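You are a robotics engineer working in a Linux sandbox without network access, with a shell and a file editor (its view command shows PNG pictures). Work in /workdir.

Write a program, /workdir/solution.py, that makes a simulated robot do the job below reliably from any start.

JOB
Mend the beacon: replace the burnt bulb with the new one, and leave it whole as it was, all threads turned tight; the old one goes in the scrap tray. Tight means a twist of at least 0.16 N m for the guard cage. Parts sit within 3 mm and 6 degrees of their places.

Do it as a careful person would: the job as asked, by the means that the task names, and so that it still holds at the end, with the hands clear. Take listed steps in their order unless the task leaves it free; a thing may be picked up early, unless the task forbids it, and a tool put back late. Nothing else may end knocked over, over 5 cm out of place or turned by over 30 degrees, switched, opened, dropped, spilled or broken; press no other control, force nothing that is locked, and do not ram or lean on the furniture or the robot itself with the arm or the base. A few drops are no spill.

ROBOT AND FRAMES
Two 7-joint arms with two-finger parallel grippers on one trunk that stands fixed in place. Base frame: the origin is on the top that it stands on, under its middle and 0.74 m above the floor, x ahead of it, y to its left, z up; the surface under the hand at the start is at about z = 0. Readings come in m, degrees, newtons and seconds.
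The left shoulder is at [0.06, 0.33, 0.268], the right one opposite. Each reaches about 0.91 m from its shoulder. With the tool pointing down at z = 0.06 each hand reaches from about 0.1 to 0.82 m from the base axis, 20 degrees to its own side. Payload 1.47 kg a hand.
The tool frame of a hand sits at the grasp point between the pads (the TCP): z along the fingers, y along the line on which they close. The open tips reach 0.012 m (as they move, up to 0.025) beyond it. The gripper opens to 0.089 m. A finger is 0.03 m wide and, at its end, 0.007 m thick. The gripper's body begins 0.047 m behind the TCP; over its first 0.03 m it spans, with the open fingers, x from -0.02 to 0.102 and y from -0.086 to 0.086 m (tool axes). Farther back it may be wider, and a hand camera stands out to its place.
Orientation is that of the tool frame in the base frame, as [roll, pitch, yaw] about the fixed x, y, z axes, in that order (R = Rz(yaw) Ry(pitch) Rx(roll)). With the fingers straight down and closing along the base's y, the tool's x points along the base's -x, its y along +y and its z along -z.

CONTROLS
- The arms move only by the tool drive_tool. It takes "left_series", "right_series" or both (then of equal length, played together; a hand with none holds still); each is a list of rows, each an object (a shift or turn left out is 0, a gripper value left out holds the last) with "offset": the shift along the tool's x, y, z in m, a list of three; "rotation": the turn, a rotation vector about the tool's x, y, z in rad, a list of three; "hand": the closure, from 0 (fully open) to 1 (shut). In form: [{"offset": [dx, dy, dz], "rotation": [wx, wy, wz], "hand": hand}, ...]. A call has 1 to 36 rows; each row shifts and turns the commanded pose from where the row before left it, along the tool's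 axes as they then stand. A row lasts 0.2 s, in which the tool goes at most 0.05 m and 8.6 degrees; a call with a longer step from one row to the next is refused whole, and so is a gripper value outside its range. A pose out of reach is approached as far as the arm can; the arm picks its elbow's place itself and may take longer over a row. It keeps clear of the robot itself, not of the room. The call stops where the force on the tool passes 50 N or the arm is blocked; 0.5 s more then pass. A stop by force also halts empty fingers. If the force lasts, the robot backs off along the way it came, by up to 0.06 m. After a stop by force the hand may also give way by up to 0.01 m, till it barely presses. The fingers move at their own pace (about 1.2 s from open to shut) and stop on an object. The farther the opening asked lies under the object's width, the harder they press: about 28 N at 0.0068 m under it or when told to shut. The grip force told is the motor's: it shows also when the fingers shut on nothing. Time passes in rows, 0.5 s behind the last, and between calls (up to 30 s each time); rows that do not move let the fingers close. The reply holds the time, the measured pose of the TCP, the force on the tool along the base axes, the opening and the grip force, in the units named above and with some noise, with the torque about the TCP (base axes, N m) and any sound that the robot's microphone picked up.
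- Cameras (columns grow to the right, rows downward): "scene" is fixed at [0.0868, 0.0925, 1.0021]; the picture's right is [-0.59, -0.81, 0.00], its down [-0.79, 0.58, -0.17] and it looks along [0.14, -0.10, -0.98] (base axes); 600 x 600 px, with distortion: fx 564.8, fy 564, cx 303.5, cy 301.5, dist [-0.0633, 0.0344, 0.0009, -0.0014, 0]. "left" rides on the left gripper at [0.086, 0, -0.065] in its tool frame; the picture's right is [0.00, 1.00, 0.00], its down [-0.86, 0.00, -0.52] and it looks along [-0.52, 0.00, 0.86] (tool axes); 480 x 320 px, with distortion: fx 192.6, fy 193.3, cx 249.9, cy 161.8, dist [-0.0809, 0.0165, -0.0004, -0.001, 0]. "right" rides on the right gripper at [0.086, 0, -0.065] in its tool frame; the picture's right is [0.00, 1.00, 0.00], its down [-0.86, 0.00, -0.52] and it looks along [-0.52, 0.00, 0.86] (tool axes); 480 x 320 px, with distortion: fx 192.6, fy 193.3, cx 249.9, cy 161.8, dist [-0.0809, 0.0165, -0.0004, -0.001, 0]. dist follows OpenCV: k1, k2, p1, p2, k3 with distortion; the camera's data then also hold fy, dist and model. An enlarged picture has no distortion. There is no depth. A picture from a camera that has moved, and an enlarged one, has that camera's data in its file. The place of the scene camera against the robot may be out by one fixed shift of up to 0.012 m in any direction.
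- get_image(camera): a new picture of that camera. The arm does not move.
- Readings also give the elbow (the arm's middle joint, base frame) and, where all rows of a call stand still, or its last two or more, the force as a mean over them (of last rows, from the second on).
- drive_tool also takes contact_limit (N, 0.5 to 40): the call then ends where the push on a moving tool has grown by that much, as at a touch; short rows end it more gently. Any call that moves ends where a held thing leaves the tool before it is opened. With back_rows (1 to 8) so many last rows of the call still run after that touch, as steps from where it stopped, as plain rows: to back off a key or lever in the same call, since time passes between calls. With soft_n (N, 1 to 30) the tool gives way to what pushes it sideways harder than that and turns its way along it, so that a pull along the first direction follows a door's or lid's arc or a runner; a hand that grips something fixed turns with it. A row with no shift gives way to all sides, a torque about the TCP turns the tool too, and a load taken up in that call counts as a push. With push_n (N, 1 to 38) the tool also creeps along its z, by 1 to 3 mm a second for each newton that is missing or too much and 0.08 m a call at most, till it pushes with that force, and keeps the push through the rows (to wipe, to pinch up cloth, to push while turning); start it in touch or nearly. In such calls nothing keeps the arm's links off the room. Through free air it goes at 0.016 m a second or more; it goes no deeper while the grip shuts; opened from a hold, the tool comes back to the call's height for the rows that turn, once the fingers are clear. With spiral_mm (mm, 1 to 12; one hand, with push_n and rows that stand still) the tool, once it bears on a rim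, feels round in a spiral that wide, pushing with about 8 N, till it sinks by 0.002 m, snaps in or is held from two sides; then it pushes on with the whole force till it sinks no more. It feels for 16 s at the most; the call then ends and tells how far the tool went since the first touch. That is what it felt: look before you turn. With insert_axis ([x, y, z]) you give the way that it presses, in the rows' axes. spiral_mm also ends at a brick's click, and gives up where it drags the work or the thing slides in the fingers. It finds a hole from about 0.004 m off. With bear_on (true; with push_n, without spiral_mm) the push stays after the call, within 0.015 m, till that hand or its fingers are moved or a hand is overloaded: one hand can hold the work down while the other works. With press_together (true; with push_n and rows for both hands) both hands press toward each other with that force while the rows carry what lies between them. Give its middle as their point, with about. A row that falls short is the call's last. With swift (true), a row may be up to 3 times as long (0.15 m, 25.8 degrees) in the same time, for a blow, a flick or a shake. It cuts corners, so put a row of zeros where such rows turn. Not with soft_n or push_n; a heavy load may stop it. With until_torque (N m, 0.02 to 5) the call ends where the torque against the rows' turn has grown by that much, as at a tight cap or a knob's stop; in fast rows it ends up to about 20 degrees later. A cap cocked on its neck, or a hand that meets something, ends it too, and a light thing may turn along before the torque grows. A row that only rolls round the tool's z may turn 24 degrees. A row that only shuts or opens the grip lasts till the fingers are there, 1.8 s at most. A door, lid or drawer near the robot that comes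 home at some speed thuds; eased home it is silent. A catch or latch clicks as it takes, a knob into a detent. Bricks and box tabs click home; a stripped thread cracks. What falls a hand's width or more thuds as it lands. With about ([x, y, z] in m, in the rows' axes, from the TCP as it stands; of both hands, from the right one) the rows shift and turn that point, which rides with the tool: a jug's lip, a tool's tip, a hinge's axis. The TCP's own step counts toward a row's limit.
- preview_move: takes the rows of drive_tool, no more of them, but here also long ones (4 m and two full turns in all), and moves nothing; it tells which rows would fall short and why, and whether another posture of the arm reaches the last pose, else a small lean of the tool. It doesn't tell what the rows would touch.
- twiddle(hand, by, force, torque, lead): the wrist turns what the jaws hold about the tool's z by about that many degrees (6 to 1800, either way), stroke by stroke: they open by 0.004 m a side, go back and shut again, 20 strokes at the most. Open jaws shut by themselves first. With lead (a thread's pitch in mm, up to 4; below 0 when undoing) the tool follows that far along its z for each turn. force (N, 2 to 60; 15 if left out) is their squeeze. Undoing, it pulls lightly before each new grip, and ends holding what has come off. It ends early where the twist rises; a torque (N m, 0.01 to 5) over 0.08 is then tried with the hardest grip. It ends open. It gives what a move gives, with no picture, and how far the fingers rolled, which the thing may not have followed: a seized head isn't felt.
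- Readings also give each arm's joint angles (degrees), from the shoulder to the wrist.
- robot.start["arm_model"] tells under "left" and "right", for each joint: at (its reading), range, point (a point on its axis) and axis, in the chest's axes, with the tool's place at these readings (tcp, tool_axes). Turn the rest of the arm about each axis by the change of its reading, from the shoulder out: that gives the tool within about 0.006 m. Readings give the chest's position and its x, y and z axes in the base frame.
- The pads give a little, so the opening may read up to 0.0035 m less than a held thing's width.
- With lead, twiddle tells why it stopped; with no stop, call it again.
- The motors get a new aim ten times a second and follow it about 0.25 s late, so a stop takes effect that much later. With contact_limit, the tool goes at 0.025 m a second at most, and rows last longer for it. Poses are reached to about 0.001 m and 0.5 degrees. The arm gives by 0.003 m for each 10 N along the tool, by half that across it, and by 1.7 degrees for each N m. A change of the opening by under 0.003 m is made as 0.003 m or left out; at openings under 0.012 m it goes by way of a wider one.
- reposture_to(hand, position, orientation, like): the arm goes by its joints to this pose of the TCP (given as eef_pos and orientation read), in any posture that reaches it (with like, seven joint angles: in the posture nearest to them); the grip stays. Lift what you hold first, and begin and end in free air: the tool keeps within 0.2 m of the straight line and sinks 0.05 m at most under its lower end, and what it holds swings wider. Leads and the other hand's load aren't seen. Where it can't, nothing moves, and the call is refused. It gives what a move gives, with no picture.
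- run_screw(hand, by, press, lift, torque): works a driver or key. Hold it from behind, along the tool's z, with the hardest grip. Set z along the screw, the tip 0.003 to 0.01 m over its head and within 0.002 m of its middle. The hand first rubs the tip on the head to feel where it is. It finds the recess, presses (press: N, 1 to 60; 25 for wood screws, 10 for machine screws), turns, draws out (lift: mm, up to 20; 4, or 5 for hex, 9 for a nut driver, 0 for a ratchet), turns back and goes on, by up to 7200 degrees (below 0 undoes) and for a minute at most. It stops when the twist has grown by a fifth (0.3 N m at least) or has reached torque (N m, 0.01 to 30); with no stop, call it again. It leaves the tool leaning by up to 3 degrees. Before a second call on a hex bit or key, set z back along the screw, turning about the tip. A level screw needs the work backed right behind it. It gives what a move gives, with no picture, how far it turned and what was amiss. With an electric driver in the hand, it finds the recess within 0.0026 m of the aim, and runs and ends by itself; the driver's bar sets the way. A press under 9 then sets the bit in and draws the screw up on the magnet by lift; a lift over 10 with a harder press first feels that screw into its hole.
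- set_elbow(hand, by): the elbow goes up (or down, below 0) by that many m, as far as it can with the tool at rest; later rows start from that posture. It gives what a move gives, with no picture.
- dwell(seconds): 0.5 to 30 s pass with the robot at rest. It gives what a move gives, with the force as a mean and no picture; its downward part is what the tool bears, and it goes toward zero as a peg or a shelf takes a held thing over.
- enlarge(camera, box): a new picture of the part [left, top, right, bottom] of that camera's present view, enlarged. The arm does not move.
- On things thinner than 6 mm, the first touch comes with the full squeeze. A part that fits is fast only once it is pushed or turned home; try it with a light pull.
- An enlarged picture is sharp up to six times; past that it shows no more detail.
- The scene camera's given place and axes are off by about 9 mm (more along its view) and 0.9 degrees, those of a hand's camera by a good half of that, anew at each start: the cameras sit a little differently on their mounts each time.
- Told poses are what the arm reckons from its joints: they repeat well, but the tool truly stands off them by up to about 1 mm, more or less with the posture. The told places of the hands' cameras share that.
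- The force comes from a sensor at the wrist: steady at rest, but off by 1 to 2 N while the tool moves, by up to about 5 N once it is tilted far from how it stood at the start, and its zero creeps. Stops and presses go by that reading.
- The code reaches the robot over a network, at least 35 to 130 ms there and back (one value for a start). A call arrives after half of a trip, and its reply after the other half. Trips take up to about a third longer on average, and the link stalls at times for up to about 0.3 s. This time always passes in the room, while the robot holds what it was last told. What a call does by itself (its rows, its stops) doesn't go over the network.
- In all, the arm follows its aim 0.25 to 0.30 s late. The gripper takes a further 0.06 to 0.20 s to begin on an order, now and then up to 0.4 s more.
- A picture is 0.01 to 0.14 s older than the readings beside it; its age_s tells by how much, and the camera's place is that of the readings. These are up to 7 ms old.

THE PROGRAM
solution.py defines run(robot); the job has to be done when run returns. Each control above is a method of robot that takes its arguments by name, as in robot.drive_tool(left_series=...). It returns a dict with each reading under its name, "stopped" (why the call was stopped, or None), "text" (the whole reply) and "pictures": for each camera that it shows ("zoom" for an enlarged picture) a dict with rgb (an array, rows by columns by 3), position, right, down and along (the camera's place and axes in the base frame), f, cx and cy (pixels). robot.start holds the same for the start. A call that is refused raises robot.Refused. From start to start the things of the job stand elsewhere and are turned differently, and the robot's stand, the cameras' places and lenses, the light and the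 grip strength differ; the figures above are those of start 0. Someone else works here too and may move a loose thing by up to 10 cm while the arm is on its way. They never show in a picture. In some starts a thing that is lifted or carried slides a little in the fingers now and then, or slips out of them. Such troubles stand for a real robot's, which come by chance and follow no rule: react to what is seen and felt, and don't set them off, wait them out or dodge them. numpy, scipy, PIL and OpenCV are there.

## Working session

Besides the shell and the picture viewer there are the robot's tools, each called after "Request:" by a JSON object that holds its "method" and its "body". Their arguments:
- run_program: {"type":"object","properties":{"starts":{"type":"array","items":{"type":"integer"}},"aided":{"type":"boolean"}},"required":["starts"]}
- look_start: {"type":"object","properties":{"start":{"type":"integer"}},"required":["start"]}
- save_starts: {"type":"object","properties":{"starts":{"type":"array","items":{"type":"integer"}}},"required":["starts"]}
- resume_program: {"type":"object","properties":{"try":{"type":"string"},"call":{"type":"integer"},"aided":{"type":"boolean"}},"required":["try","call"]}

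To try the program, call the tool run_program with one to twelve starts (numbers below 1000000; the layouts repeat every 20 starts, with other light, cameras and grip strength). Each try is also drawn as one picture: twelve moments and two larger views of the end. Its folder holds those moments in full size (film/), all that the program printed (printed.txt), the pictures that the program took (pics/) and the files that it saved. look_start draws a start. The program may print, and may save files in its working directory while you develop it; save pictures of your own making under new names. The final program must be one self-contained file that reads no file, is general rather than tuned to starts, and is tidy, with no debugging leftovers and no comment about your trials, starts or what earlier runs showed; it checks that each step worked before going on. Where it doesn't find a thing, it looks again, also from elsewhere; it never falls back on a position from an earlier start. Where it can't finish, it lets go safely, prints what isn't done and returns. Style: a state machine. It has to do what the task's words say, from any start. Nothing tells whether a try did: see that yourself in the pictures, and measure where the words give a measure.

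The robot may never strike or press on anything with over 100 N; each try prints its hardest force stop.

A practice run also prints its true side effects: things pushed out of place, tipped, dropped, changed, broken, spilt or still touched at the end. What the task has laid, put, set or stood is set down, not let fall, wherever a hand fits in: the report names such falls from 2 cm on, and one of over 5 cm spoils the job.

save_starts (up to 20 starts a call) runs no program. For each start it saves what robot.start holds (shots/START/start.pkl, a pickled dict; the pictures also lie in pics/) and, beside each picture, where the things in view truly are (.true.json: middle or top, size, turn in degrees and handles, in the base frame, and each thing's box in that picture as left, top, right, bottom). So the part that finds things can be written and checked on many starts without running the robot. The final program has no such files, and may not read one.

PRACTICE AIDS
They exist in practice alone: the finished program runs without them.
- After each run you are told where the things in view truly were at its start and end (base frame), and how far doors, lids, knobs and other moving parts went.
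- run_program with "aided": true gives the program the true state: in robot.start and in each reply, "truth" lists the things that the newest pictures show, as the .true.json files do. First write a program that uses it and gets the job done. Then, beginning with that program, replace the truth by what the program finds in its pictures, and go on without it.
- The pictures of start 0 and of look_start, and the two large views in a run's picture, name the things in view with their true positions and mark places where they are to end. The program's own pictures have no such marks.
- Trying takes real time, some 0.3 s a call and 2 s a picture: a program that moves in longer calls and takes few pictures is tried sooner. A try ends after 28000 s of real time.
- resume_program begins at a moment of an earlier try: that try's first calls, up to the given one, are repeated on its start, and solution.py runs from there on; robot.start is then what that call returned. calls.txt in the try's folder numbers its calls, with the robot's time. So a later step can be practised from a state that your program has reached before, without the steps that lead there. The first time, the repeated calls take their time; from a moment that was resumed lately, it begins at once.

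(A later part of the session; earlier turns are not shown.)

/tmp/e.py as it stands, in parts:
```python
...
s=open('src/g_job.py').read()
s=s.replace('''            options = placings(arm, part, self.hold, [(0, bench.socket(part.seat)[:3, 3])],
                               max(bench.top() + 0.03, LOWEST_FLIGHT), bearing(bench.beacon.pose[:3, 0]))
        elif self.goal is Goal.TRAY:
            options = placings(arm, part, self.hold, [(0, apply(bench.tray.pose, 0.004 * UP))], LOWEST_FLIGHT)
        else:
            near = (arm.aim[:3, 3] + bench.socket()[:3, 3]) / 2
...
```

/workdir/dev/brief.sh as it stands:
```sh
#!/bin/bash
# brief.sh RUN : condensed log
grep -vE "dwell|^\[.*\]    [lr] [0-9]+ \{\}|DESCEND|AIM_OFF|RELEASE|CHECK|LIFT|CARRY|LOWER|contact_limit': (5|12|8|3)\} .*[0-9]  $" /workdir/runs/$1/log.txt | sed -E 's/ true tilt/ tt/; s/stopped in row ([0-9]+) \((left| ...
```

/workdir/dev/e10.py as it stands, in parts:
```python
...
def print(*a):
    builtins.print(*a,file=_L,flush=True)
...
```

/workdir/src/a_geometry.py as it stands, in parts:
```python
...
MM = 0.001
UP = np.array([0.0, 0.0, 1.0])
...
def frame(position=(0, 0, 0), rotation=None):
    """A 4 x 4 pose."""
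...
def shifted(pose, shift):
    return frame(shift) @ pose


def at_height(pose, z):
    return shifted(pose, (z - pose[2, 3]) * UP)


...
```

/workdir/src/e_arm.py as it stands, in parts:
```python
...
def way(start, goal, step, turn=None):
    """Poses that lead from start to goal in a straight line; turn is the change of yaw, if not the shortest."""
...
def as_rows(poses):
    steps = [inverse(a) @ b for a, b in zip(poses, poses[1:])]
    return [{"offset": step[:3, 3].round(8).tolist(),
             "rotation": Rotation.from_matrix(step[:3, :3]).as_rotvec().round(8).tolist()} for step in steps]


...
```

```bash
cd /workdir; dev/brief.sh 020_start14 190 | cut -c1-190 | awk '!/preview/ || ++n%6==1' | head -220
```

```text
[  0    0.0] SURVEY   left elbow (18.8 415.0 550.1)
[  5    8.4]   find_flat #0 0.5s beacon 0.68 (289.5 94.5 0.0) tilt 0.0 yaw -89
[  5    8.4] CALIBRATE   left elbow (56.1 364.9 564.0)
[ 17   25.6]   calibrate #4 1.2s 4 views 0.76 mount (1.9 -0.7 7.4) [-0.35 -0.14  0.85] beacon (291.0 99.2 0.0) tilt 0.0 yaw -90
[ 17   25.6] TAKE_STOCK   left elbow (-121.7 277.9 498.0)
[ 20   29.7]   find_flat #5 4.3s leaflet 0.83 (538.3 233.1 0.0) tilt 0.0 yaw -110 ERR (1.3 -1.9) tt 0 yaw -110.0
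[ 23   37.4]   find_flat #6 4.5s leaflet 0.54 (535.0 227.2 0.0) tilt 0.0 yaw -110 ERR (-2.0 -7.8) tt 0 yaw -110.0
[ 26   45.5]   find_flat #7 0.7s scrap tray 0.76 (299.7 -123.0 0.0) tilt 0.0 yaw 89 ERR (-0.3 7.0) tt 0 yaw -90.0
[ 29   53.9]   find_flat #8 0.8s scrap tray 0.93 (301.3 -131.7 0.0) tilt 0.0 yaw 90 ERR (1.3 -1.7) tt 0 yaw -90.0
[ 29   53.9] SEARCH new bulb  left elbow (69.0 301.1 563.9)
[ 32   58.0]   candidates #9 3.0s new bulb [0] 0.59 (173.0 13.7 29.2) tilt 0.7 yaw 43 ERR (2.0 -0.3 0.2) tt 0 yaw -13.0 | 0.45 (506.3 410.7 29.0) tilt 3.4 yaw 38 ERR (335.3 396.7 -0.0) true 
[ 33   58.0]   confirm #10 0.5s new bulb 0.64 (173.0 14.1 29.5) tilt 0.4 yaw 46 ERR (2.0 0.1 0.5) tt 0 yaw -13.0
[ 33   58.0] APPROACH guard cage TABLE left elbow (-33.0 336.0 551.2)
[ 37   65.7]   confirm #11 0.6s guard cage 0.65 (291.0 99.2 105.9) tilt 0.1 yaw -90 ERR (1.0 -0.8 -0.1) tt 0 yaw -90.0
[ 40   71.6] UNSCREW guard cage TABLE left elbow (-38.9 322.0 549.1)
[ 66  129.7]   in_hand #12 1.5s guard cage 0.68 hold (-0.5 0.0 106.1) swing 0.4 | (292.0 100.2 196.3) tilt 0.5 yaw -170 ERR (1.0 -0.8 0.3) tt 0 yaw -50.0
[ 69  135.5]   in_hand #13 0.8s guard cage 0.70 hold (-0.4 -0.0 106.1) swing 0.4 | (340.2 300.7 157.7) tilt 0.1 yaw -161 ERR (1.2 -0.3 -0.3) tt 0 yaw -41.0
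[ 73  149.6]    l 12 {'cl': 3} p=(340.0 299.6 106.3) F=[0.2, 0.7, -1.7] Tz=0.0 w=0.032 j7=93.2 e=0.50 STOP11  
[ 76  153.2]   confirm #14 0.2s guard cage 0.68 (340.8 300.0 47.9) tilt 0.4 yaw -161 ERR (1.8 0.0 -0.1) tt 0 yaw -41.0
[ 76  153.2] APPROACH dome TABLE left elbow (-61.2 162.1 481.9)
[ 80  158.0]   confirm #15 0.1s dome 0.84 (290.9 99.2 95.5) tilt 0.1 yaw -90 ERR (0.9 -0.8 0.5) tt 0 yaw -90.0
[ 86  168.8]   in_hand #16 0.4s dome 0.79 hold (-0.6 -0.2 52.9) swing 0.2 | (292.4 99.6 169.1) tilt 0.2 yaw -90 ERR (1.4 -0.4 0.1) tt 0 yaw -91.0
[ 90  175.8]   in_hand #17 0.3s dome 0.70 hold (-0.9 -0.2 53.1) swing 0.1 | (482.3 -118.9 149.5) tilt 0.1 yaw -130 ERR (0.3 -0.9 -0.5) tt 0 yaw -130.0
[ 94  189.2]    l 12 {'cl': 3} p=(481.5 -120.0 52.3) F=[0.0, 0.6, 0.3] Tz=-0.01 w=0.05 j7=78.7 e=0.40 STOP11  
[ 97  192.8]   confirm #18 0.0s dome 0.90 (482.6 -119.8 37.7) tilt 0.2 yaw -130 ERR (1.6 -0.8 0.7) tt 0 yaw -130.0
[ 97  192.8] APPROACH holding collar TABLE left elbow (108.8 82.0 426.0)
[101  198.7]   confirm #19 0.1s holding collar 0.82 (291.2 99.5 75.5) tilt 0.0 yaw -90 ERR (1.2 -0.5 0.5) tt 0 yaw -90.0
[107  209.3]   in_hand #20 0.3s holding collar 0.87 hold (-0.2 -0.0 35.3) swing 0.3 | (292.5 100.0 143.5) tilt 0.2 yaw -90 ERR (0.5 0.0 -0.5) tt 0 yaw -89.0
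[111  216.7]   in_hand #21 0.2s holding collar 0.86 hold (-0.6 -0.0 35.6) swing 0.3 | (321.6 439.9 120.8) tilt 0.5 yaw -80 ERR (1.6 -0.1 -0.2) tt 0 yaw -79.0
[115  229.8]    l 11 {'cl': 3} p=(319.9 440.2 35.1) F=[-0.2, -0.3, 0.6] Tz=0.01 w=0.0399 j7=52.7 e=0.56 STOP10  
[118  233.6]   confirm #22 0.1s holding collar 0.84 (321.1 440.0 13.1) tilt 0.4 yaw -80 ERR (2.1 -0.0 0.1) tt 0 yaw -79.0
[118  233.6] APPROACH burnt bulb TRAY left elbow (15.2 220.9 542.1)
[123  239.8]   confirm #23 0.4s burnt bulb 0.67 (291.9 99.4 86.9) tilt 0.3 yaw -90 ERR (0.9 -0.6 -0.1) tt 0 yaw -90.0
[130  249.8]   in_hand #24 1.0s burnt bulb 0.57 hold (0.5 -0.2 47.7) swing 0.3 | (293.2 99.9 117.7) tilt 0.0 yaw -90 ERR (1.2 -0.1 -0.3) tt 0 yaw -90.0
[133  255.3]   in_hand #25 0.6s burnt bulb 0.47 hold (0.4 -0.2 47.8) swing 0.3 | (301.6 -131.1 138.3) tilt 0.4 yaw -90 ERR (0.6 -0.1 0.3) tt 0 yaw -90.0
[134  255.3]   find_flat #26 0.9s scrap tray 0.90 (301.2 -129.8 0.0) tilt 0.0 yaw 90 ERR (1.2 0.2) tt 0 yaw -90.0
[138  269.8]    l 10 {'cl': 3} p=(300.6 -132.3 51.5) F=[0.0, 1.0, 0.2] Tz=0.0 w=0.0216 j7=87.6 e=0.45 STOP9 o 
[141  273.4]   confirm #27 0.2s burnt bulb 0.74 (301.6 -131.5 33.1) tilt 0.1 yaw -30 ERR (0.6 -0.5 0.1) tt 0 yaw -90.0
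[141  273.4] APPROACH new bulb SOCKET left elbow (-17.0 129.1 473.9)
[144  276.7]   confirm #28 0.2s new bulb 0.77 (172.0 13.6 29.0) tilt 0.9 yaw 46 ERR (1.0 -0.4 -0.0) tt 0 yaw -13.0
[148  282.3]   between_jaws #29 0.0s new bulb 0.69 (171.7 14.1 28.6) tilt 1.5 yaw 45 ERR (0.7 0.1 -0.4) tt 0 yaw -13.0
[151  285.7]   in_hand #30 0.9s new bulb 0.63 hold (-0.3 -0.0 47.9) swing 0.4 | (172.7 13.7 58.6) tilt 0.1 yaw 46 ERR (0.7 -0.3 -0.4) tt 0 yaw -14.0
[154  291.2]   in_hand #31 0.8s new bulb 0.56 hold (-0.4 0.0 47.9) swing 0.5 | (292.4 100.1 139.8) tilt 0.3 yaw 30 ERR (1.4 0.1 -0.2) tt 0 yaw -30.0
[154  291.2]   sight_beacon #31 0.0s (291.2 99.6 0.0) tilt 0.0 yaw -90
[156  298.0]    l 24 {'cl': 3} p=(291.2 99.9 114.2) F=[-0.6, 0.4, -0.8] Tz=-0.01 w=0.0216 j7=77.7 e=0.53 STOP20  
[157  298.0]   in_hand #32 0.8s new bulb 0.68 hold (-1.4 0.0 47.5) swing 2.5 | (292.0 100.4 96.0) tilt 2.4 yaw 30 ERR (1.0 0.4 0.0) tt 0 yaw -30.0
[160  302.6]    l 9 {'cl': 3} p=(291.3 101.5 116.0) F=[0.0, 0.2, 0.0] Tz=-0.01 w=0.0216 j7=77.4 e=0.53 STOP3 o 
[161  302.6]   in_hand #33 0.8s new bulb 0.65 hold (-1.4 0.0 47.7) swing 2.5 | (292.4 101.9 97.8) tilt 2.4 yaw 30 ERR (1.4 -0.1 -0.2) tt 0 yaw -30.0
[164  307.5]    l 9 {'cl': 3} p=(291.1 99.6 114.2) F=[-1.2, 0.7, -1.0] Tz=-0.01 w=0.0216 j7=77.8 e=0.53 STOP4 o 
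[165  307.5]   in_hand #34 0.8s new bulb 0.66 hold (-1.4 0.0 47.7) swing 2.5 | (292.4 100.1 95.9) tilt 2.4 yaw 30 ERR (1.4 0.1 -0.1) tt 0 yaw -30.0
[168  312.5]    l 9 {'cl': 3} p=(293.3 100.7 116.3) F=[0.0, 0.9, 0.3] Tz=-0.01 w=0.0216 j7=77.6 e=0.53 STOP3 o 
[169  312.5]   in_hand #35 0.8s new bulb 0.65 hold (-1.5 0.0 47.7) swing 2.5 | (294.2 101.3 97.7) tilt 2.4 yaw 30 ERR (1.2 0.3 -0.3) tt 0 yaw -30.0
[172  317.3]    l 10 {'cl': 3} p=(290.2 102.0 116.6) F=[-0.2, 0.7, 0.3] Tz=-0.01 w=0.0216 j7=77.5 e=0.53 STOP4 o 
[173  317.3]   in_hand #36 0.8s new bulb 0.67 hold (-1.5 0.0 47.8) swing 2.5 | (291.6 102.3 97.8) tilt 2.4 yaw 30 ERR (1.6 -0.7 -0.2) tt 0 yaw -30.0
[176  322.2]    l 10 {'cl': 3} p=(291.4 99.4 114.6) F=[-0.5, 0.8, 0.0] Tz=0.0 w=0.0216 j7=78.0 e=0.53 STOP4 o 
[177  322.2]   in_hand #37 0.8s new bulb 0.66 hold (-1.5 0.0 47.8) swing 2.5 | (292.2 99.7 96.3) tilt 2.4 yaw 30 ERR (1.2 -0.3 0.3) tt 0 yaw -30.0
[180  326.9]    l 9 {'cl': 3} p=(293.9 101.7 116.3) F=[0.2, 0.7, 0.0] Tz=-0.01 w=0.0216 j7=77.6 e=0.53 STOP3 o 
[181  326.9]   in_hand #38 0.9s new bulb 0.63 hold (-1.6 -0.0 47.9) swing 2.6 | (294.9 102.0 97.7) tilt 2.4 yaw 30 ERR (0.9 -0.0 -0.3) tt 0 yaw -30.0
[184  332.0]    l 9 {'cl': 3} p=(290.6 101.1 115.5) F=[-0.2, 0.2, 0.8] Tz=-0.01 w=0.0216 j7=77.8 e=0.53 STOP4 o 
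[185  332.0]   in_hand #39 0.9s new bulb 0.65 hold (-1.6 0.0 47.9) swing 2.6 | (291.5 101.2 96.8) tilt 2.5 yaw 30 ERR (1.5 -0.8 -0.2) tt 0 yaw -30.0
[188  336.8]    l 9 {'cl': 3} p=(292.8 99.5 116.0) F=[-0.5, 0.7, 0.3] Tz=-0.01 w=0.0216 j7=78.2 e=0.53 STOP3 o 
[189  336.8]   in_hand #40 0.8s new bulb 0.65 hold (-1.6 0.0 47.9) swing 2.6 | (293.5 99.7 97.2) tilt 2.4 yaw 30 ERR (1.5 -0.3 -0.8) tt 0 yaw -30.0
[192  341.7]    l 9 {'cl': 3} p=(293.7 102.5 116.2) F=[-0.1, 1.0, 0.1] Tz=0.0 w=0.0216 j7=77.7 e=0.53 STOP4 o 
[193  341.7]   in_hand #41 0.8s new bulb 0.64 hold (-1.7 0.0 47.9) swing 2.6 | (294.6 102.9 97.7) tilt 2.4 yaw 30 ERR (1.6 -0.1 -0.3) tt 0 yaw -30.0
[196  346.7]    l 9 {'cl': 3} p=(290.5 100.4 114.3) F=[0.7, -1.8, -0.6] Tz=-0.01 w=0.0216 j7=78.0 e=0.53 STOP5 o 
[197  346.7]   in_hand #42 0.8s new bulb 0.62 hold (-1.7 0.0 48.0) swing 2.6 | (291.3 100.6 95.8) tilt 2.6 yaw 30 ERR (1.3 -0.4 -0.2) tt 0 yaw -30.0
[200  351.4]    l 9 {'cl': 3} p=(293.3 99.0 116.4) F=[-0.1, 0.8, 0.2] Tz=-0.01 w=0.0216 j7=78.4 e=0.53 STOP3 o 
[201  351.4]   in_hand #43 0.8s new bulb 0.64 hold (-1.7 0.0 48.0) swing 2.6 | (293.9 99.1 97.6) tilt 2.4 yaw 30 ERR (0.9 -0.9 -0.4) tt 0 yaw -30.0
[204  356.2]    l 9 {'cl': 3} p=(292.9 103.1 116.4) F=[-0.1, 0.9, -0.2] Tz=-0.01 w=0.0216 j7=77.8 e=0.53 STOP4 o 
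[205  356.2]   in_hand #44 0.8s new bulb 0.63 hold (-1.8 -0.0 48.1) swing 2.6 | (293.5 103.6 97.8) tilt 2.4 yaw 30 ERR (0.5 -0.4 -0.2) tt 0 yaw -30.0
[206  358.5] BACK_OUT new bulb SOCKET left elbow (-60.1 260.3 531.2)
[210  363.9]   in_hand #45 0.8s new bulb 0.55 hold (-1.8 -0.1 48.2) swing 2.6 | (180.7 -38.9 138.5) tilt 0.3 yaw 30 ERR (0.7 0.1 -0.5) tt 2 yaw -30.0
[214  377.8]    l 12 {'cl': 3} p=(179.7 -40.1 48.1) F=[-0.2, 1.0, -0.4] Tz=-0.02 w=0.0216 j7=98.8 e=0.51 STOP10  
[217  381.4]   confirm #46 0.2s new bulb 0.80 (181.8 -38.1 28.9) tilt 0.6 yaw 29 ERR (0.8 -0.1 -0.1) tt 0 yaw -30.0
[217  381.4] APPROACH new bulb SOCKET left elbow (-87.0 247.9 513.0)
[220  383.5]   confirm #47 0.3s new bulb 0.82 (181.6 -38.2 29.0) tilt 0.7 yaw 29 ERR (0.6 -0.2 0.0) tt 0 yaw -30.0
[224  389.2]   between_jaws #48 0.0s new bulb 0.69 (181.4 -38.1 28.7) tilt 1.5 yaw 29 ERR (0.4 -0.1 -0.3) tt 0 yaw -30.0
[227  392.6]   in_hand #49 1.0s new bulb 0.69 hold (-1.4 -0.1 46.6) swing 1.9 | (182.6 -37.9 59.1) tilt 1.7 yaw 28 ERR (0.6 0.1 0.1) tt 0 yaw -31.0
[230  398.4]   in_hand #50 0.8s new bulb 0.61 hold (-1.3 -0.0 46.7) swing 1.9 | (293.0 99.6 139.0) tilt 1.7 yaw -29 ERR (2.0 -0.4 0.0) tt 0 yaw -90.0
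[230  398.4]   sight_beacon #50 0.0s (291.4 99.2 0.0) tilt 0.0 yaw -90
[232  405.1]    l 24 {'cl': 3} p=(292.1 99.4 114.2) F=[-0.5, 0.9, -0.6] Tz=-0.01 w=0.0216 j7=28.8 e=0.55 STOP19  
[233  405.1]   in_hand #51 0.9s new bulb 0.62 hold (-1.5 0.0 46.6) swing 1.9 | (292.9 99.5 96.7) tilt 1.8 yaw -29 ERR (1.9 -0.5 -0.3) tt 0 yaw -90.0
[236  409.9]    l 9 {'cl': 3} p=(292.6 99.9 114.5) F=[-0.2, 0.8, -0.6] Tz=0.0 w=0.0216 j7=28.8 e=0.55 STOP4 o 
[237  409.9]   in_hand #52 0.9s new bulb 0.62 hold (-1.6 0.0 46.7) swing 2.0 | (293.1 99.8 96.9) tilt 1.8 yaw -29 ERR (2.1 -1.2 -0.1) tt 0 yaw -90.0
[240  414.8]    l 9 {'cl': 3} p=(291.8 99.0 114.4) F=[-0.1, 0.8, -1.1] Tz=-0.02 w=0.0216 j7=29.1 e=0.55 STOP4 o 
[241  414.8]   in_hand #53 0.9s new bulb 0.60 hold (-1.7 0.1 46.8) swing 2.0 | (292.6 98.8 96.6) tilt 1.8 yaw -29 ERR (1.6 -1.2 -0.4) tt 0 yaw -89.0
[244  419.6]    l 9 {'cl': 3} p=(293.9 100.0 115.2) F=[-0.1, 0.8, -0.4] Tz=-0.01 w=0.0216 j7=28.8 e=0.55 STOP3 o 
[245  419.6]   in_hand #54 0.9s new bulb 0.56 hold (-1.8 0.1 46.9) swing 2.0 | (294.4 99.8 97.7) tilt 1.8 yaw -29 ERR (1.4 -1.2 -0.3) tt 0 yaw -89.0
[248  424.6]    l 9 {'cl': 3} p=(291.3 99.7 113.5) F=[-1.1, -1.4, -1.8] Tz=-0.02 w=0.0216 j7=28.7 e=0.55 STOP4 o 
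[249  424.6]   in_hand #55 0.9s new bulb 0.60 hold (-1.8 0.1 46.9) swing 2.1 | (292.1 99.7 96.0) tilt 1.9 yaw -29 ERR (1.1 -0.3 -0.0) tt 0 yaw -89.0
[252  429.4]    l 9 {'cl': 3} p=(292.2 98.3 114.3) F=[-0.8, 0.9, -0.3] Tz=-0.02 w=0.0216 j7=29.3 e=0.55 STOP4 o 
[253  429.4]   in_hand #56 0.9s new bulb 0.60 hold (-1.8 0.1 46.9) swing 2.1 | (293.0 98.5 96.5) tilt 1.9 yaw -29 ERR (1.0 -0.5 -0.5) tt 1 yaw -89.0
[256  434.2]    l 9 {'cl': 3} p=(294.2 100.7 115.2) F=[-0.2, 0.6, -0.3] Tz=-0.01 w=0.0216 j7=28.8 e=0.55 STOP3 o 
[257  434.2]   in_hand #57 0.9s new bulb 0.58 hold (-1.9 0.1 47.0) swing 2.1 | (294.7 100.4 97.6) tilt 1.9 yaw -29 ERR (1.7 -0.6 -0.4) tt 1 yaw -89.0
[260  439.2]    l 9 {'cl': 3} p=(291.6 100.3 114.2) F=[-0.3, 0.2, 0.0] Tz=-0.02 w=0.0216 j7=29.0 e=0.55 STOP4 o 
[261  439.2]   in_hand #58 1.0s new bulb 0.63 hold (-1.9 0.1 47.0) swing 2.2 | (292.1 100.1 96.6) tilt 2.0 yaw -29 ERR (1.1 -0.9 -0.4) tt 1 yaw -89.0
[264  444.1]    l 9 {'cl': 3} p=(293.8 97.6 115.4) F=[0.1, 0.6, -0.3] Tz=-0.01 w=0.0216 j7=29.5 e=0.55 STOP3 o 
[265  444.1]   in_hand #59 0.9s new bulb 0.59 hold (-2.0 0.1 47.0) swing 2.2 | (294.1 97.4 97.5) tilt 2.0 yaw -29 ERR (1.1 -0.6 -0.5) tt 1 yaw -89.0
[268  449.0]    l 9 {'cl': 3} p=(294.3 100.7 115.3) F=[-0.1, 1.0, -0.5] Tz=-0.01 w=0.0216 j7=29.0 e=0.55 STOP4 o 
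[269  449.0]   in_hand #60 1.0s new bulb 0.62 hold (-2.0 0.1 47.0) swing 2.2 | (294.9 100.7 97.5) tilt 2.0 yaw -29 ERR (0.9 -1.3 -0.5) tt 1 yaw -89.0
[272  454.9]    l 9 {'cl': 3} p=(290.8 99.2 104.3) F=[-0.1, 0.6, -0.4] Tz=-0.01 w=0.0216 j7=29.8 e=0.55 STOP8 o 
[275  458.7]   confirm #61 0.3s new bulb 0.75 (291.5 99.2 87.0) tilt 0.1 yaw -90 ERR (1.5 -0.8 0.0) tt 0 yaw -89.0
[275  458.7] APPROACH holding collar SOCKET left elbow (-60.0 310.1 539.9)
[280  466.0]   confirm #62 0.1s holding collar 0.81 (321.1 439.8 13.1) tilt 0.5 yaw -80 ERR (2.1 -0.2 0.1) tt 0 yaw -79.0
[284  471.2]   between_jaws #63 0.0s holding collar 0.89 (321.2 440.3 12.5) tilt 0.7 yaw -80 ERR (2.2 0.3 -0.5) tt 0 yaw -79.0
[287  474.8]   in_hand #64 0.2s holding collar 0.86 hold (-0.7 -0.0 35.6) swing 0.3 | (321.7 439.4 43.5) tilt 0.1 yaw -80 ERR (2.7 0.4 0.5) tt 0 yaw -79.0
[290  481.6]   in_hand #65 0.3s holding collar 0.86 hold (-1.1 -0.1 36.0) swing 0.4 | (292.6 99.2 159.8) tilt 0.5 yaw -90 ERR (1.6 -0.8 -0.2) tt 0 yaw -89.0
[290  481.6]   sight_beacon #65 0.0s (291.2 99.2 0.0) tilt 0.0 yaw -90
[292  491.2]    l 36 {'cl': 3} p=(292.7 98.7 97.6) F=[0.1, 1.0, -0.5] Tz=-0.01 w=0.0408 j7=29.0 e=0.56 STOP36  
[295  495.1]   confirm #66 0.1s holding collar 0.75 (293.2 98.6 76.6) tilt 0.3 yaw -90 ERR (2.2 -0.4 1.6) tt 0 yaw -89.0
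[295  495.1] APPROACH dome SOCKET left elbow (-53.1 310.9 543.2)
[299  500.4]   confirm #67 0.1s dome 0.88 (482.7 -119.7 37.7) tilt 0.0 yaw -130 ERR (1.7 -0.7 0.7) tt 0 yaw -130.0
[303  505.7]   between_jaws #68 0.0s dome 0.74 (482.6 -119.3 37.0) tilt 0.5 yaw -130 ERR (1.6 -0.3 0.0) tt 0 yaw -130.0
[306  509.3]   in_hand #69 0.3s dome 0.79 hold (-2.4 -0.1 54.0) swing 0.2 | (482.0 -119.3 66.5) tilt 0.4 yaw -130 ERR (1.0 -0.3 -0.5) tt 0 yaw -130.0
[309  516.1]   in_hand #70 0.4s dome 0.63 hold (-2.5 -0.2 53.9) swing 0.3 | (293.0 99.6 183.1) tilt 0.4 yaw -90 ERR (1.0 -0.4 0.1) tt 0 yaw -90.0
[309  516.1]   sight_beacon #70 0.0s (291.5 99.3 0.0) tilt 0.0 yaw -90
[311  525.1]    l 36 {'cl': 3} p=(294.4 99.6 123.0) F=[0.2, 1.2, -0.7] Tz=-0.01 w=0.0508 j7=46.4 e=0.55 STOP33  
[312  525.1]   in_hand #71 0.5s dome 0.64 hold (-2.3 -0.3 53.9) swing 0.2 | (293.6 99.3 106.9) tilt 0.3 yaw -91 ERR (0.6 -0.7 -0.1) tt 0 yaw -90.0
[315  529.7]    l 10 {'cl': 3} p=(293.7 100.9 122.8) F=[0.3, 0.7, -0.9] Tz=-0.01 w=0.0508 j7=46.3 e=0.55 STOP4 o 
[316  529.7]   in_hand #72 0.5s dome 0.62 hold (-0.8 -0.2 54.9) swing 6.2 | (290.2 99.5 105.2) tilt 6.1 yaw -91 ERR (-1.8 -1.5 -1.8) tt 0 yaw -90.0
[319  534.2]    l 9 {'cl': 3} p=(293.3 98.3 122.9) F=[-0.1, 0.9, -0.6] Tz=-0.02 w=0.0508 j7=46.7 e=0.55 STOP4 o 
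[320  534.2]   in_hand #73 0.5s dome 0.62 hold (2.9 -0.4 54.2) swing 10.8 | (290.5 97.2 105.8) tilt 10.7 yaw -91 ERR (-1.5 -0.8 -1.2) tt 0 yaw -90.0
[323  538.8]    l 10 {'cl': 3} p=(291.0 98.3 122.8) F=[0.3, 0.7, -0.9] Tz=-0.01 w=0.0508 j7=46.7 e=0.55 STOP4 o 
[324  538.8]   in_hand #74 0.5s dome 0.65 hold (1.6 -0.8 54.6) swing 9.5 | (287.5 97.4 105.4) tilt 9.3 yaw -92 ERR (-1.5 -0.6 -1.6) tt 0 yaw -90.0
[327  543.3]    l 9 {'cl': 3} p=(289.9 99.1 122.5) F=[0.3, 0.9, -1.3] Tz=-0.01 w=0.0508 j7=46.7 e=0.55 STOP4 o 
[328  543.3]   in_hand #75 0.6s dome 0.70 hold (1.6 -0.0 54.5) swing 8.0 | (287.7 98.3 105.0) tilt 7.8 yaw -93 ERR (-0.3 -0.7 -2.0) tt 2 yaw -90.0
[331  547.9]    l 9 {'cl': 3} p=(291.1 96.4 123.1) F=[0.4, 0.4, -0.8] Tz=-0.01 w=0.0508 j7=47.0 e=0.55 STOP4 o 
[332  547.9]   in_hand #76 0.6s dome 0.64 hold (-3.7 -0.2 53.8) swing 3.1 | (290.6 96.7 106.9) tilt 3.2 yaw -93 ERR (0.6 -0.3 -0.1) tt 2 yaw -90.0
[335  552.5]    l 10 {'cl': 3} p=(296.5 100.8 123.6) F=[-0.1, 0.8, -0.8] Tz=-0.01 w=0.0508 j7=46.4 e=0.55 STOP4 o 
[336  552.5]   in_hand #77 0.4s dome 0.63 hold (-3.9 -0.1 53.7) swing 3.2 | (296.1 100.3 107.6) tilt 3.3 yaw -93 ERR (1.1 -0.7 -0.4) tt 2 yaw -90.0
[339  556.9]    l 10 {'cl': 3} p=(293.5 100.2 122.9) F=[-0.2, 0.4, -0.9] Tz=-0.02 w=0.0508 j7=46.5 e=0.55 STOP4 o 
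[340  556.9]   in_hand #78 0.5s dome 0.56 hold (-3.8 -0.2 53.9) swing 3.1 | (292.9 100.1 106.9) tilt 3.3 yaw -93 ERR (0.9 -0.9 -0.1) tt 2 yaw -90.0
[343  561.4]    l 10 {'cl': 3} p=(296.3 99.0 123.2) F=[-0.2, 1.2, -1.1] Tz=-0.01 w=0.0508 j7=46.8 e=0.55 STOP4 o 
[344  561.4]   in_hand #79 0.4s dome 0.58 hold (-3.7 -0.0 53.7) swing 3.1 | (295.9 98.9 107.3) tilt 3.2 yaw -93 ERR (0.9 -0.1 0.3) tt 1 yaw -90.0
[347  565.7]    l 10 {'cl': 3} p=(296.0 102.0 123.2) F=[-0.1, 0.4, -0.6] Tz=-0.01 w=0.0508 j7=46.3 e=0.55 STOP4 o 
[348  565.7]   in_hand #80 0.5s dome 0.63 hold (-3.7 -0.1 53.7) swing 3.1 | (295.6 101.5 107.4) tilt 3.3 yaw -93 ERR (1.6 -0.5 0.4) tt 1 yaw -90.0
[351  570.2]    l 10 {'cl': 3} p=(292.9 100.4 122.9) F=[0.3, 0.5, -2.1] Tz=-0.01 w=0.0508 j7=46.7 e=0.55 STOP4 o 
[352  570.2]   in_hand #81 0.5s dome 0.62 hold (-0.2 -0.5 54.0) swing 2.7 | (292.4 100.2 106.7) tilt 2.6 yaw -94 ERR (1.4 0.2 -0.3) tt 1 yaw -90.0
[355  574.7]    l 10 {'cl': 3} p=(294.3 96.7 123.0) F=[0.1, 1.0, -1.0] Tz=0.0 w=0.0508 j7=47.3 e=0.55 STOP4 o 
[356  574.7]   in_hand #82 0.6s dome 0.54 hold (-0.2 -0.2 53.9) swing 2.7 | (293.7 96.3 106.9) tilt 2.6 yaw -93 ERR (0.7 -0.7 -0.1) tt 0 yaw -90.0
[359  579.4]    l 10 {'cl': 3} p=(293.2 100.9 122.6) F=[0.1, 0.7, -1.2] Tz=0.0 w=0.0508 j7=46.7 e=0.55 STOP4 o 
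[360  579.4]   in_hand #83 0.4s dome 0.54 hold (-0.5 -0.1 53.9) swing 2.6 | (292.3 100.2 106.5) tilt 2.5 yaw -93 ERR (1.3 -0.8 -0.5) tt 1 yaw -90.0
[361  581.3] BACK_OUT dome SOCKET left elbow (-31.0 299.1 550.1)
[365  588.0]   in_hand #84 0.5s dome 0.74 hold (-2.4 -0.1 54.3) swing 0.8 | (180.6 -39.9 147.8) tilt 2.1 yaw -83 ERR (-0.4 -0.9 -1.2) tt 2 yaw -80.0
[368  600.7]    l 12 {'cl': 3} p=(183.9 -37.9 53.0) F=[0.4, 0.9, -1.8] Tz=-0.01 w=0.0508 j7=79.7 e=0.55 STOP10  
[371  604.3]   confirm #85 0.1s dome 0.83 (183.0 -39.0 36.8) tilt 1.6 yaw -83 ERR (1.0 0.0 -0.2) tt 0 yaw -80.0
[371  604.3] SEARCH holding collar TABLE left elbow (-14.2 284.9 552.7)
[374  610.9]   candidates #86 1.0s holding collar [0] 0.70 (292.2 98.6 75.6) tilt 0.0 yaw -0 ERR (0.2 -1.4 0.6) tt 0 yaw -91.0 | 0.67 (295.0 101.6 89.7) tilt 19.9 yaw -121 ERR (3.0 1.6 14.7)
[375  610.9]   confirm #87 0.1s holding collar 0.72 (292.7 99.5 83.8) tilt 0.0 yaw -0 ERR (0.7 -0.5 8.8) tt 0 yaw -91.0
[381  619.8]   pinpoint #89 0.3s holding collar 0.66 (292.7 99.6 74.5) tilt 0.9 yaw 0 ERR (0.7 -0.4 -0.5) tt 0 yaw -91.0
[381  619.8] APPROACH dome SOCKET left elbow (-53.9 323.9 542.9)
[384  623.3]   confirm #90 0.1s dome 0.78 (182.2 -39.7 37.7) tilt 0.4 yaw -83 ERR (0.2 -0.7 0.7) tt 0 yaw -80.0
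[388  628.7]   between_jaws #91 0.0s dome 0.73 (182.0 -39.8 36.6) tilt 0.3 yaw -83 ERR (0.0 -0.8 -0.4) tt 0 yaw -80.0
[391  632.2]   in_hand #92 0.6s dome 0.73 hold (-1.4 -0.1 53.2) swing 0.4 | (182.1 -40.5 67.1) tilt 0.4 yaw -83 ERR (0.1 -1.5 0.1) tt 0 yaw -80.0
[394  637.8]   in_hand #93 0.7s dome 0.75 hold (-1.5 -0.1 53.5) swing 0.4 | (292.9 99.4 182.6) tilt 0.5 yaw -90 ERR (0.9 -0.6 -0.4) tt 0 yaw -87.0
[394  637.8]   sight_beacon #93 0.1s (291.7 99.3 0.0) tilt 0.0 yaw -90
[396  647.2]    l 36 {'cl': 3} p=(292.9 98.2 122.3) F=[-0.1, 0.7, -0.7] Tz=-0.01 w=0.0508 j7=10.2 e=0.56 STOP32  
[397  647.2]   in_hand #94 0.7s dome 0.62 hold (-0.9 -0.2 53.4) swing 0.4 | (293.1 98.2 106.7) tilt 0.3 yaw -90 ERR (1.1 -0.8 -0.3) tt 1 yaw -87.0
[400  652.0]    l 10 {'cl': 3} p=(291.7 99.0 122.2) F=[0.0, 0.6, -2.0] Tz=-0.02 w=0.0508 j7=10.1 e=0.56 STOP4 o 
[401  652.0]   in_hand #95 0.5s dome 0.66 hold (-0.9 -0.2 53.4) swing 0.4 | (291.8 99.0 106.4) tilt 0.3 yaw -90 ERR (0.8 -1.0 -0.6) tt 1 yaw -87.0
[404  656.5]    l 10 {'cl': 3} p=(291.7 97.9 122.2) F=[0.1, 0.9, -0.6] Tz=-0.03 w=0.0508 j7=10.2 e=0.56 STOP4 o 
[405  656.5]   in_hand #96 0.7s dome 0.69 hold (-5.3 0.3 53.3) swing 5.2 | (291.3 98.1 106.3) tilt 5.3 yaw -89 ERR (0.3 -0.9 -0.7) tt 1 yaw -87.0
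[409  662.2]    l 10 {'cl': 3} p=(296.9 98.2 123.6) F=[-1.2, 0.9, -0.8] Tz=-0.02 w=0.0508 j7=10.1 e=0.56 STOP3 o 
[410  662.2]   in_hand #97 0.4s dome 0.71 hold (-3.9 0.0 53.2) swing 4.8 | (297.1 97.7 108.3) tilt 5.0 yaw -90 ERR (1.1 -1.3 0.3) tt 3 yaw -87.0
[413  666.7]    l 10 {'cl': 3} p=(295.4 98.8 123.9) F=[0.3, 0.6, -2.1] Tz=-0.02 w=0.0508 j7=10.1 e=0.56 STOP4 o 
[414  666.7]   in_hand #98 0.7s dome 0.65 hold (-2.8 -0.1 53.2) swing 3.2 | (295.8 98.7 108.3) tilt 3.3 yaw -90 ERR (1.8 -1.3 0.3) tt 2 yaw -87.0
[417  671.4]    l 10 {'cl': 3} p=(295.0 96.9 123.0) F=[-0.5, 1.0, -0.9] Tz=-0.02 w=0.0508 j7=10.5 e=0.56 STOP4 o 
[418  671.4]   in_hand #99 0.7s dome 0.69 hold (-2.9 -0.1 53.3) swing 3.2 | (295.5 96.8 107.4) tilt 3.3 yaw -90 ERR (1.5 -1.2 -0.6) tt 2 yaw -87.0
[421  676.2]    l 10 {'cl': 3} p=(296.0 99.0 123.0) F=[-0.1, 0.6, -1.0] Tz=-0.02 w=0.0508 j7=10.1 e=0.56 STOP4 o 
[422  676.2]   in_hand #100 0.5s dome 0.62 hold (-3.0 -0.1 53.3) swing 3.3 | (296.1 98.8 107.5) tilt 3.3 yaw -90 ERR (1.1 -1.2 -0.5) tt 2 yaw -87.0
[425  680.6]    l 10 {'cl': 3} p=(293.1 98.8 122.5) F=[-0.3, 0.7, -1.1] Tz=-0.01 w=0.0508 j7=10.3 e=0.56 STOP4 o 
[426  680.6]   in_hand #101 0.6s dome 0.53 hold (-3.0 -0.1 53.4) swing 3.2 | (293.4 98.6 107.0) tilt 3.4 yaw -90 ERR (1.4 -0.4 0.0) tt 2 yaw -87.0
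[429  685.1]    l 10 {'cl': 3} p=(296.0 96.5 123.9) F=[-0.4, 1.0, -1.0] Tz=-0.01 w=0.0508 j7=10.6 e=0.56 STOP3 o 
[430  685.1]   in_hand #102 0.7s dome 0.68 hold (-4.3 -0.2 53.4) swing 5.4 | (296.6 96.4 108.5) tilt 5.5 yaw -90 ERR (0.6 -0.6 -0.5) tt 4 yaw -87.0
[433  689.9]    l 10 {'cl': 3} p=(297.4 99.0 124.2) F=[-0.5, 1.1, -0.8] Tz=-0.02 w=0.0508 j7=10.1 e=0.56 STOP4 o 
[434  689.9]   in_hand #103 0.4s dome 0.63 hold (-4.5 0.0 53.4) swing 5.4 | (297.5 99.1 108.4) tilt 5.5 yaw -89 ERR (0.5 -0.9 -0.6) tt 5 yaw -87.0
[437  694.3]    l 10 {'cl': 3} p=(294.2 97.7 123.4) F=[0.1, 1.2, -0.8] Tz=-0.02 w=0.0508 j7=10.5 e=0.56 STOP4 o 
[438  694.3]   in_hand #104 0.6s dome 0.63 hold (-4.3 -0.1 53.4) swing 5.4 | (294.4 97.7 107.6) tilt 5.5 yaw -89 ERR (0.4 -1.3 -0.4) tt 5 yaw -87.0
[441  698.9]    l 10 {'cl': 3} p=(298.1 96.2 125.9) F=[-0.7, 1.1, -0.7] Tz=-0.01 w=0.0508 j7=10.6 e=0.56 STOP3 o 
[442  698.9]   in_hand #105 0.5s dome 0.65 hold (-24.1 -0.1 47.7) swing 30.5 | (294.5 97.5 110.7) tilt 30.7 yaw -92 ERR (-3.5 0.5 0.7) tt 9 yaw -87.0
[445  703.5]    l 13 {'cl': 3} p=(315.8 92.8 127.7) F=[1.6, -0.2, -0.8] Tz=0.0 w=0.0508 j7=10.9 e=0.56 STOP4 o 
[446  703.5]   in_hand #106 0.7s dome 0.80 hold (-22.6 0.2 45.9) swing 35.5 | (316.6 92.6 112.6) tilt 35.5 yaw -92 ERR (-0.4 -0.4 0.6) tt 29 yaw -89.0
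[448  706.8] BACK_OUT dome SOCKET left elbow (5.9 304.9 560.1)
[452  715.9]   in_hand #107 0.3s dome 0.85 hold (-22.7 0.2 45.8) swing 35.5 | (480.6 -99.9 149.1) tilt 0.1 yaw -99 ERR (-0.4 0.1 0.1) tt 7 yaw -97.0
[455  728.2]    l 12 {'cl': 3} p=(474.1 -96.7 51.5) F=[0.1, -0.6, -2.1] Tz=0.05 w=0.0508 j7=98.7 e=0.49 STOP11  
[458  732.0]   confirm #108 0.0s dome 0.97 (488.5 -104.4 36.6) tilt 0.3 yaw -99 ERR (2.5 -1.4 -0.4) tt 0 yaw -97.0
[458  732.0] SEARCH holding collar TABLE left elbow (176.0 271.9 535.9)
[461  739.7]   candidates #109 0.7s holding collar [0] 0.76 (292.3 98.9 79.7) tilt 0.0 yaw -0 ERR (0.3 -1.1 4.7) tt 0 yaw -89.0 | 0.73 (295.4 97.1 93.7) tilt 19.1 yaw 135 ERR (3.4 -2.9 18.7)
[462  739.7]   confirm #110 0.1s holding collar 0.80 (293.0 99.3 87.7) tilt 0.0 yaw -0 ERR (1.0 -0.7 12.7) tt 0 yaw -89.0
[468  749.0]   pinpoint #112 4.8s holding collar 0.63 (292.8 98.7 75.4) tilt 1.2 yaw -165 ERR (0.8 -1.3 0.4) tt 0 yaw -89.0
[468  749.0] APPROACH dome SOCKET left elbow (-95.0 262.0 513.0)
[468  749.0] CHANGE_ARM dome SOCKET left elbow (-95.0 262.0 513.0)
[472  762.5]    l 0 {'hand': 'left', 'position': [0.4219, 0.5796, 0.3601], 'orientation': [179.9, -0.2, -30.2], 'like': [54.3, -27.8, -17.9, 108.9, -8.3, 97.6, -142.7]} p=(422.3 580.1 360.6)
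[473  762.5]    preview: right hand would fall short: row 3, 4, 5, 6, 7, 8, 9, 10, 11, 12, 13, 14, 15, 26, 27 (row 3: the arm would meet the robot's body; short by 0.022 m and 11.0 degr
[479  762.5]    preview: right hand would fall short: row 3, 4, 5, 6, 7, 8, 9, 10, 11, 12, 13, 14, 15 (row 3: joint 7 at its end (1 is at the shoulder); short by 0.016 m and 8.0 degrees
[484  762.5] CHANGE_ARM dome SOCKET right elbow (26.0 -553.9 461.0)
[485  762.5]    preview: right hand would fall short: row 4, 5, 6, 7, 8, 9 (row 4: joint 7 at its end (1 is at the shoulder); short by 0.0 m and 3.0 degrees; another posture of the arm 
[491  762.5]    preview: right hand would fall short: row 3, 4, 5, 6, 7, 8, 9, 10, 11, 12, 13, 14 (row 3: joint 7 at its end (1 is at the shoulder); short by 0.0 m and 11.0 degrees; ano
[495  762.5] GIVE_UP dome SOCKET right elbow (26.0 -553.9 461.0) neither hand can reach the dome
[495  762.5] RETIRE dome TABLE right elbow (26.0 -553.9 461.0)
[497  762.5]    preview: right hand would fall short: row 4, 5, 6, 7, 8, 9, 10, 11, 12, 13 (row 4: joint 7 at its end (1 is at the shoulder); short by 0.0 m and 3.0 degrees; another pos
[503  762.5]    preview: right hand would fall short: row 3, 4, 5, 6, 7, 8, 9, 10, 11, 12, 13, 14 (row 3: joint 7 at its end (1 is at the shoulder); short by 0.0 m and 11.0 degrees; ano
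[506  762.5] REPORT dome TABLE right elbow (26.0 -553.9 461.0)
[506  762.5] END moves 13 upsets 0 handovers 2 twist None trouble neither hand can reach the dome cpu 99
```

View /workdir/runs/020_start14/film.png

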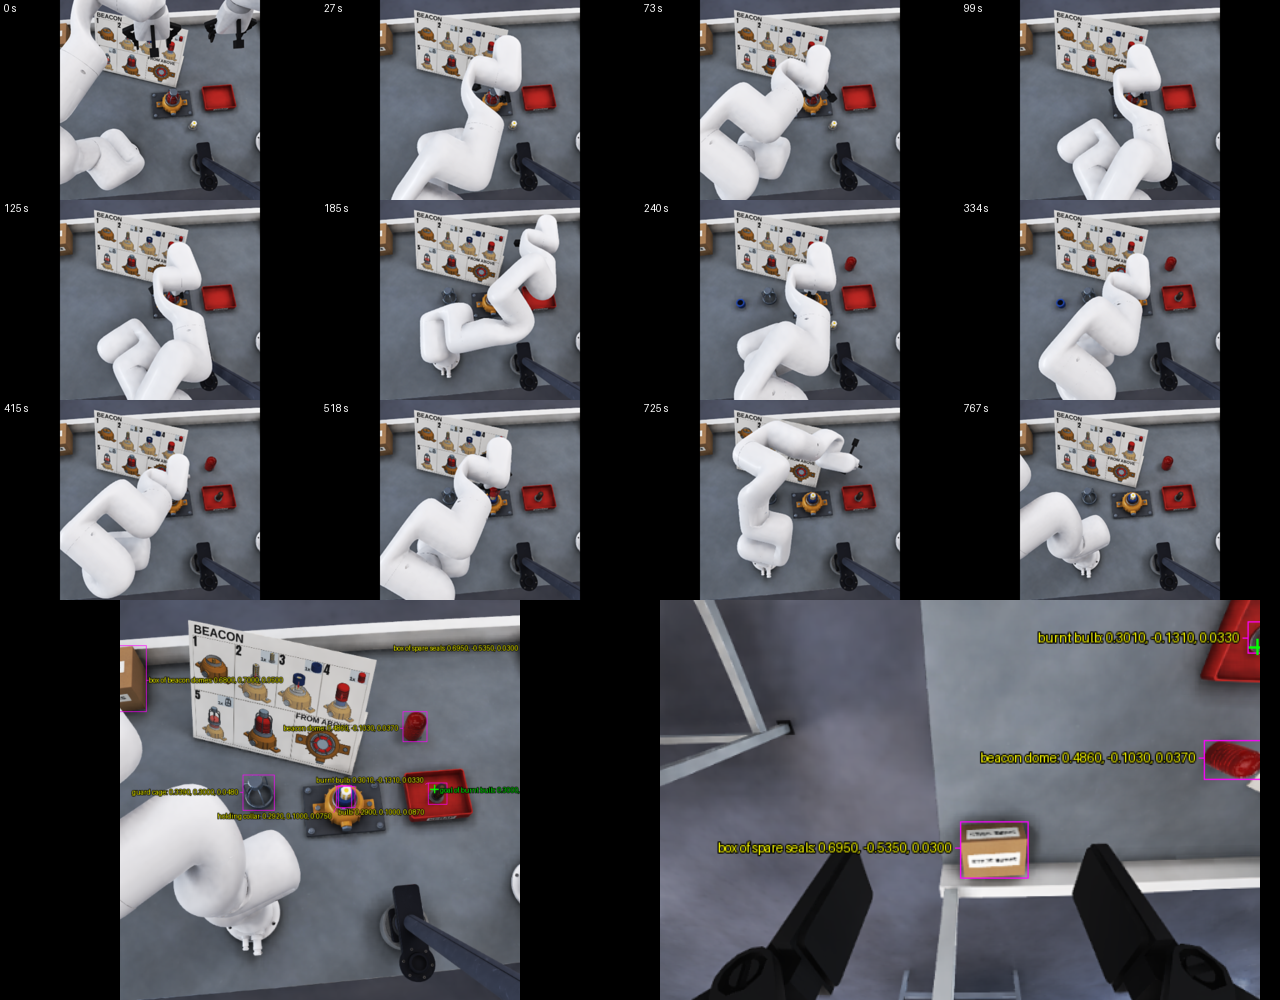

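```bash
cd /workdir; sed -n 150,158p runs/020_start14/calls.txt | cut -c1-150; sed -n 306,313p runs/020_start14/calls.txt | cut -c1-150
cat > dev/mini.py <<'E'

# ---- experiment helpers
class Mini:
    def __init__(s, robot, side='left'): s.r, s.side = robot, side; s.reply = robot.start
    def read(s, n): return s.reply[f'{s.side}_{n}']
    @property
    def pose(s): return frame(s.read("eef_pos"), Rotation.from_euler("xyz", s.read("orientation"), True).as_matrix())
    def go(s, goal, step=0.01, rest=2, **k):
        poses = way(s.pose, goal, step); poses += poses[-1:] * rest
        for i in range(0, len(poses), 36):
            s.reply = s.r.drive_tool(**{f'{s.side}_series': as_rows(([s.pose] if i == 0 else [poses[i-1]]) + poses[i:i+36])}, **k)
            if s.reply['stopped']: return True
    def ft(s): return np.r_[s.read('wrist_force'), s.read('wrist_torque')]
    def truth(s, name):
        r = s.r.get_image(camera=s.side)
        return [(t['centre'], t.get('tilt')) for t in r.get('truth', []) if t['name'] == name]
E
cat > /tmp/x.py <<'E'
np.set_printoptions(precision=2,suppress=True,linewidth=200)
def run(robot):
    a = Mini(robot); R = a.pose[:3,:3]; c = np.array([0.2908, 0.0992, 0.1185])
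    for off in [(0,0),(0,-.7),(-.7,0),(0,.7),(.7,0),(-.7,-.7),(0,-1.4),(-1.4,0),(0,1.4),(1.4,0),(-2.2,0),(0,-2.2),(2.5,0),(0,2.5)]:
        g = frame(c + np.r_[off,0]*MM, R); a.go(g); a.go(g, rest=4); zero = a.ft()
        hit = a.go(at_height(g, 0.111), 0.0005, 0, contact_limit=2)
        z = a.pose[2,3]; f0 = a.ft() - zero
        if hit: a.go(shifted(a.pose, -0.001*UP), rest=4)
        print(off, a.pose[:3,3]*1000, 'hit' if hit else 'IN', f'{z*1000:.1f}', f0[:3], a.ft()-zero)
        a.go(at_height(a.pose, c[2]))
    for off in [(2,0),(0,3),(-1.5,-1.5)]:
        g = frame(c + np.r_[off,0]*MM, R); a.go(g); a.go(g, rest=4); t0=a.reply['t']
        a.reply = robot.drive_tool(left_series=[{}]*3, push_n=5, spiral_mm=3)
        print(off, a.pose[:3,3]*1000, a.reply['t']-t0, a.ft(), a.reply['stopped'], [l for l in a.reply['text'].split('\n') if not l.startswith(('left_','right_','chest','t:','truth'))], a.truth('bulb'))
        a.go(at_height(a.pose, c[2]))
E
(cat src/a_geometry.py src/c_vision.py src/e_arm.py dev/mini.py /tmp/x.py) > solution.py
```

```text
150 285.7 s drive_tool
151 285.8 s enlarge
152 287.0 s preview_move
153 291.2 s drive_tool
154 291.3 s enlarge
155 293.5 s drive_tool
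156 298.0 s drive_tool
157 298.1 s enlarge
158 300.2 s drive_tool
306 509.5 s enlarge
307 510.1 s preview_move
308 516.1 s drive_tool
309 516.2 s enlarge
310 518.0 s drive_tool
311 525.1 s drive_tool
312 525.2 s enlarge
313 527.1 s drive_tool
```

Request:
{"method": "resume_program", "body": {"try": "020_start14", "call": 155, "aided": true}}

```text
start 14: the program ran to its end; ended at 433 s after 82 calls; force stops 0; side effects: bn tower is still touched; picture: runs/021_start14/film.png
truly, at the start (base frame, m): bulb middle [0.171, 0.014, 0.029], turned -13.0 degrees; beacon dome middle [0.29, 0.1, 0.095], turned -90.0 degrees; guard cage middle [0.29, 0.1, 0.106], turned -90.0 degrees; scrap tray top [0.3, -0.13, 0.004], turned -90.0 degrees; scrap tray middle [0.3, -0.13, 0.015], turned -90.0 degrees; leaflet middle [0.537, 0.235, 0.133], turned -110.0 degrees
truly, at the end (base frame, m): bulb middle [0.29, 0.099, 0.1], turned -30.0 degrees; holding collar middle [0.319, 0.44, 0.013], turned -79.0 degrees; beacon dome middle [0.481, -0.119, 0.037], turned -130.0 degrees; guard cage middle [0.339, 0.3, 0.048], turned -41.0 degrees; burnt bulb middle [0.301, -0.131, 0.033], turned -90.0 degrees; scrap tray top [0.3, -0.13, 0.004], turned -90.0 degrees; scrap tray middle [0.3, -0.13, 0.015], turned -90.0 degrees; leaflet middle [0.537, 0.235, 0.133], turned -110.0 degrees; box of spare seals middle [0.695, -0.535, 0.03], turned -86.0 degrees
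   0.1] [-0.2   0.2   0.4  -0.02  0.    0.  ]
(0.7, 0) [291.5  98.9 114.7] hit 114.9 [-0.7  0.5  0.8] [-1.2   1.    3.2   0.03  0.05  0.  ]
(-0.7, -0.7) [290.3  99.  111.2] IN 111.2 [-0.1  0.   0.1] [-0.1   0.    0.1  -0.01  0.    0.  ]
(0, -1.4) [290.7  97.9 115.4] hit 115.4 [-0.2  0.4  0.2] [-0.1   0.3   0.    0.05 -0.03  0.01]
(-1.4, 0) [289.5  99.1 114.8] hit 114.5 [ 0.5 -0.1  0.7] [ 2.    0.8   2.6  -0.02 -0.13  0.  ]
(0, 1.4) [290.9 100.4 113.7] hit 114.7 [-0.1 -0.6  1.1] [-0.7  -2.6   1.   -0.11  0.05  0.  ]
(1.4, 0) [291.4  99.  115. ] hit 116.1 [-0.3  0.1  0.3] [-0.3   0.    0.5  -0.01  0.    0.  ]
(-2.2, 0) [288.8  99.  115.5] hit 115.3 [0.3 0.  1.1] [ 1.9   0.4   2.9   0.03 -0.16  0.  ]
(0, -2.2) [291.1  96.9 116.2] hit 116.2 [0.1 0.  0.7] [-0.7   0.5   3.4   0.03  0.02  0.01]
(2.5, 0) [293.7  99.7 116.3] hit 116.3 [ 0.  -0.1  0.6] [-0.6   0.5   3.    0.02  0.06 -0.01]
(0, 2.5) [290.9 101.5 115.7] hit 116.4 [-0.5  0.1  1.1] [ 0.2  -2.    2.2  -0.11  0.01  0.  ]
(2, 0) [290.7  99.3 105.5] 4.399999999999977 [-0.4   0.8  -0.3  -0.1  -0.02 -0.01] stopped in row 3 (left hand): it sank and bears again, or is held from two sides; the commanded pose is now the measured one ["left joints allow a turn about the tool's z of: [280.0, -110.0]", 'the left tool went since the first touch: [-0.0024, 0.0004, -0.0109]', 'stopped in row 3 (left hand): it sank and bears again, or is held from two sides; the commanded pose is now the measured one'] [([0.29, 0.1, 0.087], 0)]
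(0, 3) [290.6 100.1 105.4] 4.600000000000023 [-0.2   0.7   0.2  -0.07  0.01 -0.01] stopped in row 3 (left hand): it sank and bears again, or is held from two sides; the commanded pose is now the measured one ["left joints allow a turn about the tool's z of: [280.0, -120.0]", 'the left tool went since the first touch: [-0.0014, -0.0017, -0.0109]', 'stopped in row 3 (left hand): it sank and bears again, or is held from two sides; the commanded pose is now the measured one'] [([0.29, 0.1, 0.087], 0)]
(-1.5, -1.5) [291.   98.9 105.5] 3.8999999999999773 [-0.1   1.1   0.1  -0.14  0.03 -0.01] stopped in row 3 (left hand): it sank and bears again, or is held from two sides; the commanded pose is now the measured one ["left joints allow a turn about the tool's z of: [280.0, -110.0]", 'the left tool went since the first touch: [0.001, 0.0013, -0.0096]', 'stopped in row 3 (left hand): it sank and bears again, or is held from two sides; the commanded pose is now the measured one'] [([0.291, 0.1, 0.087], 0)]
```

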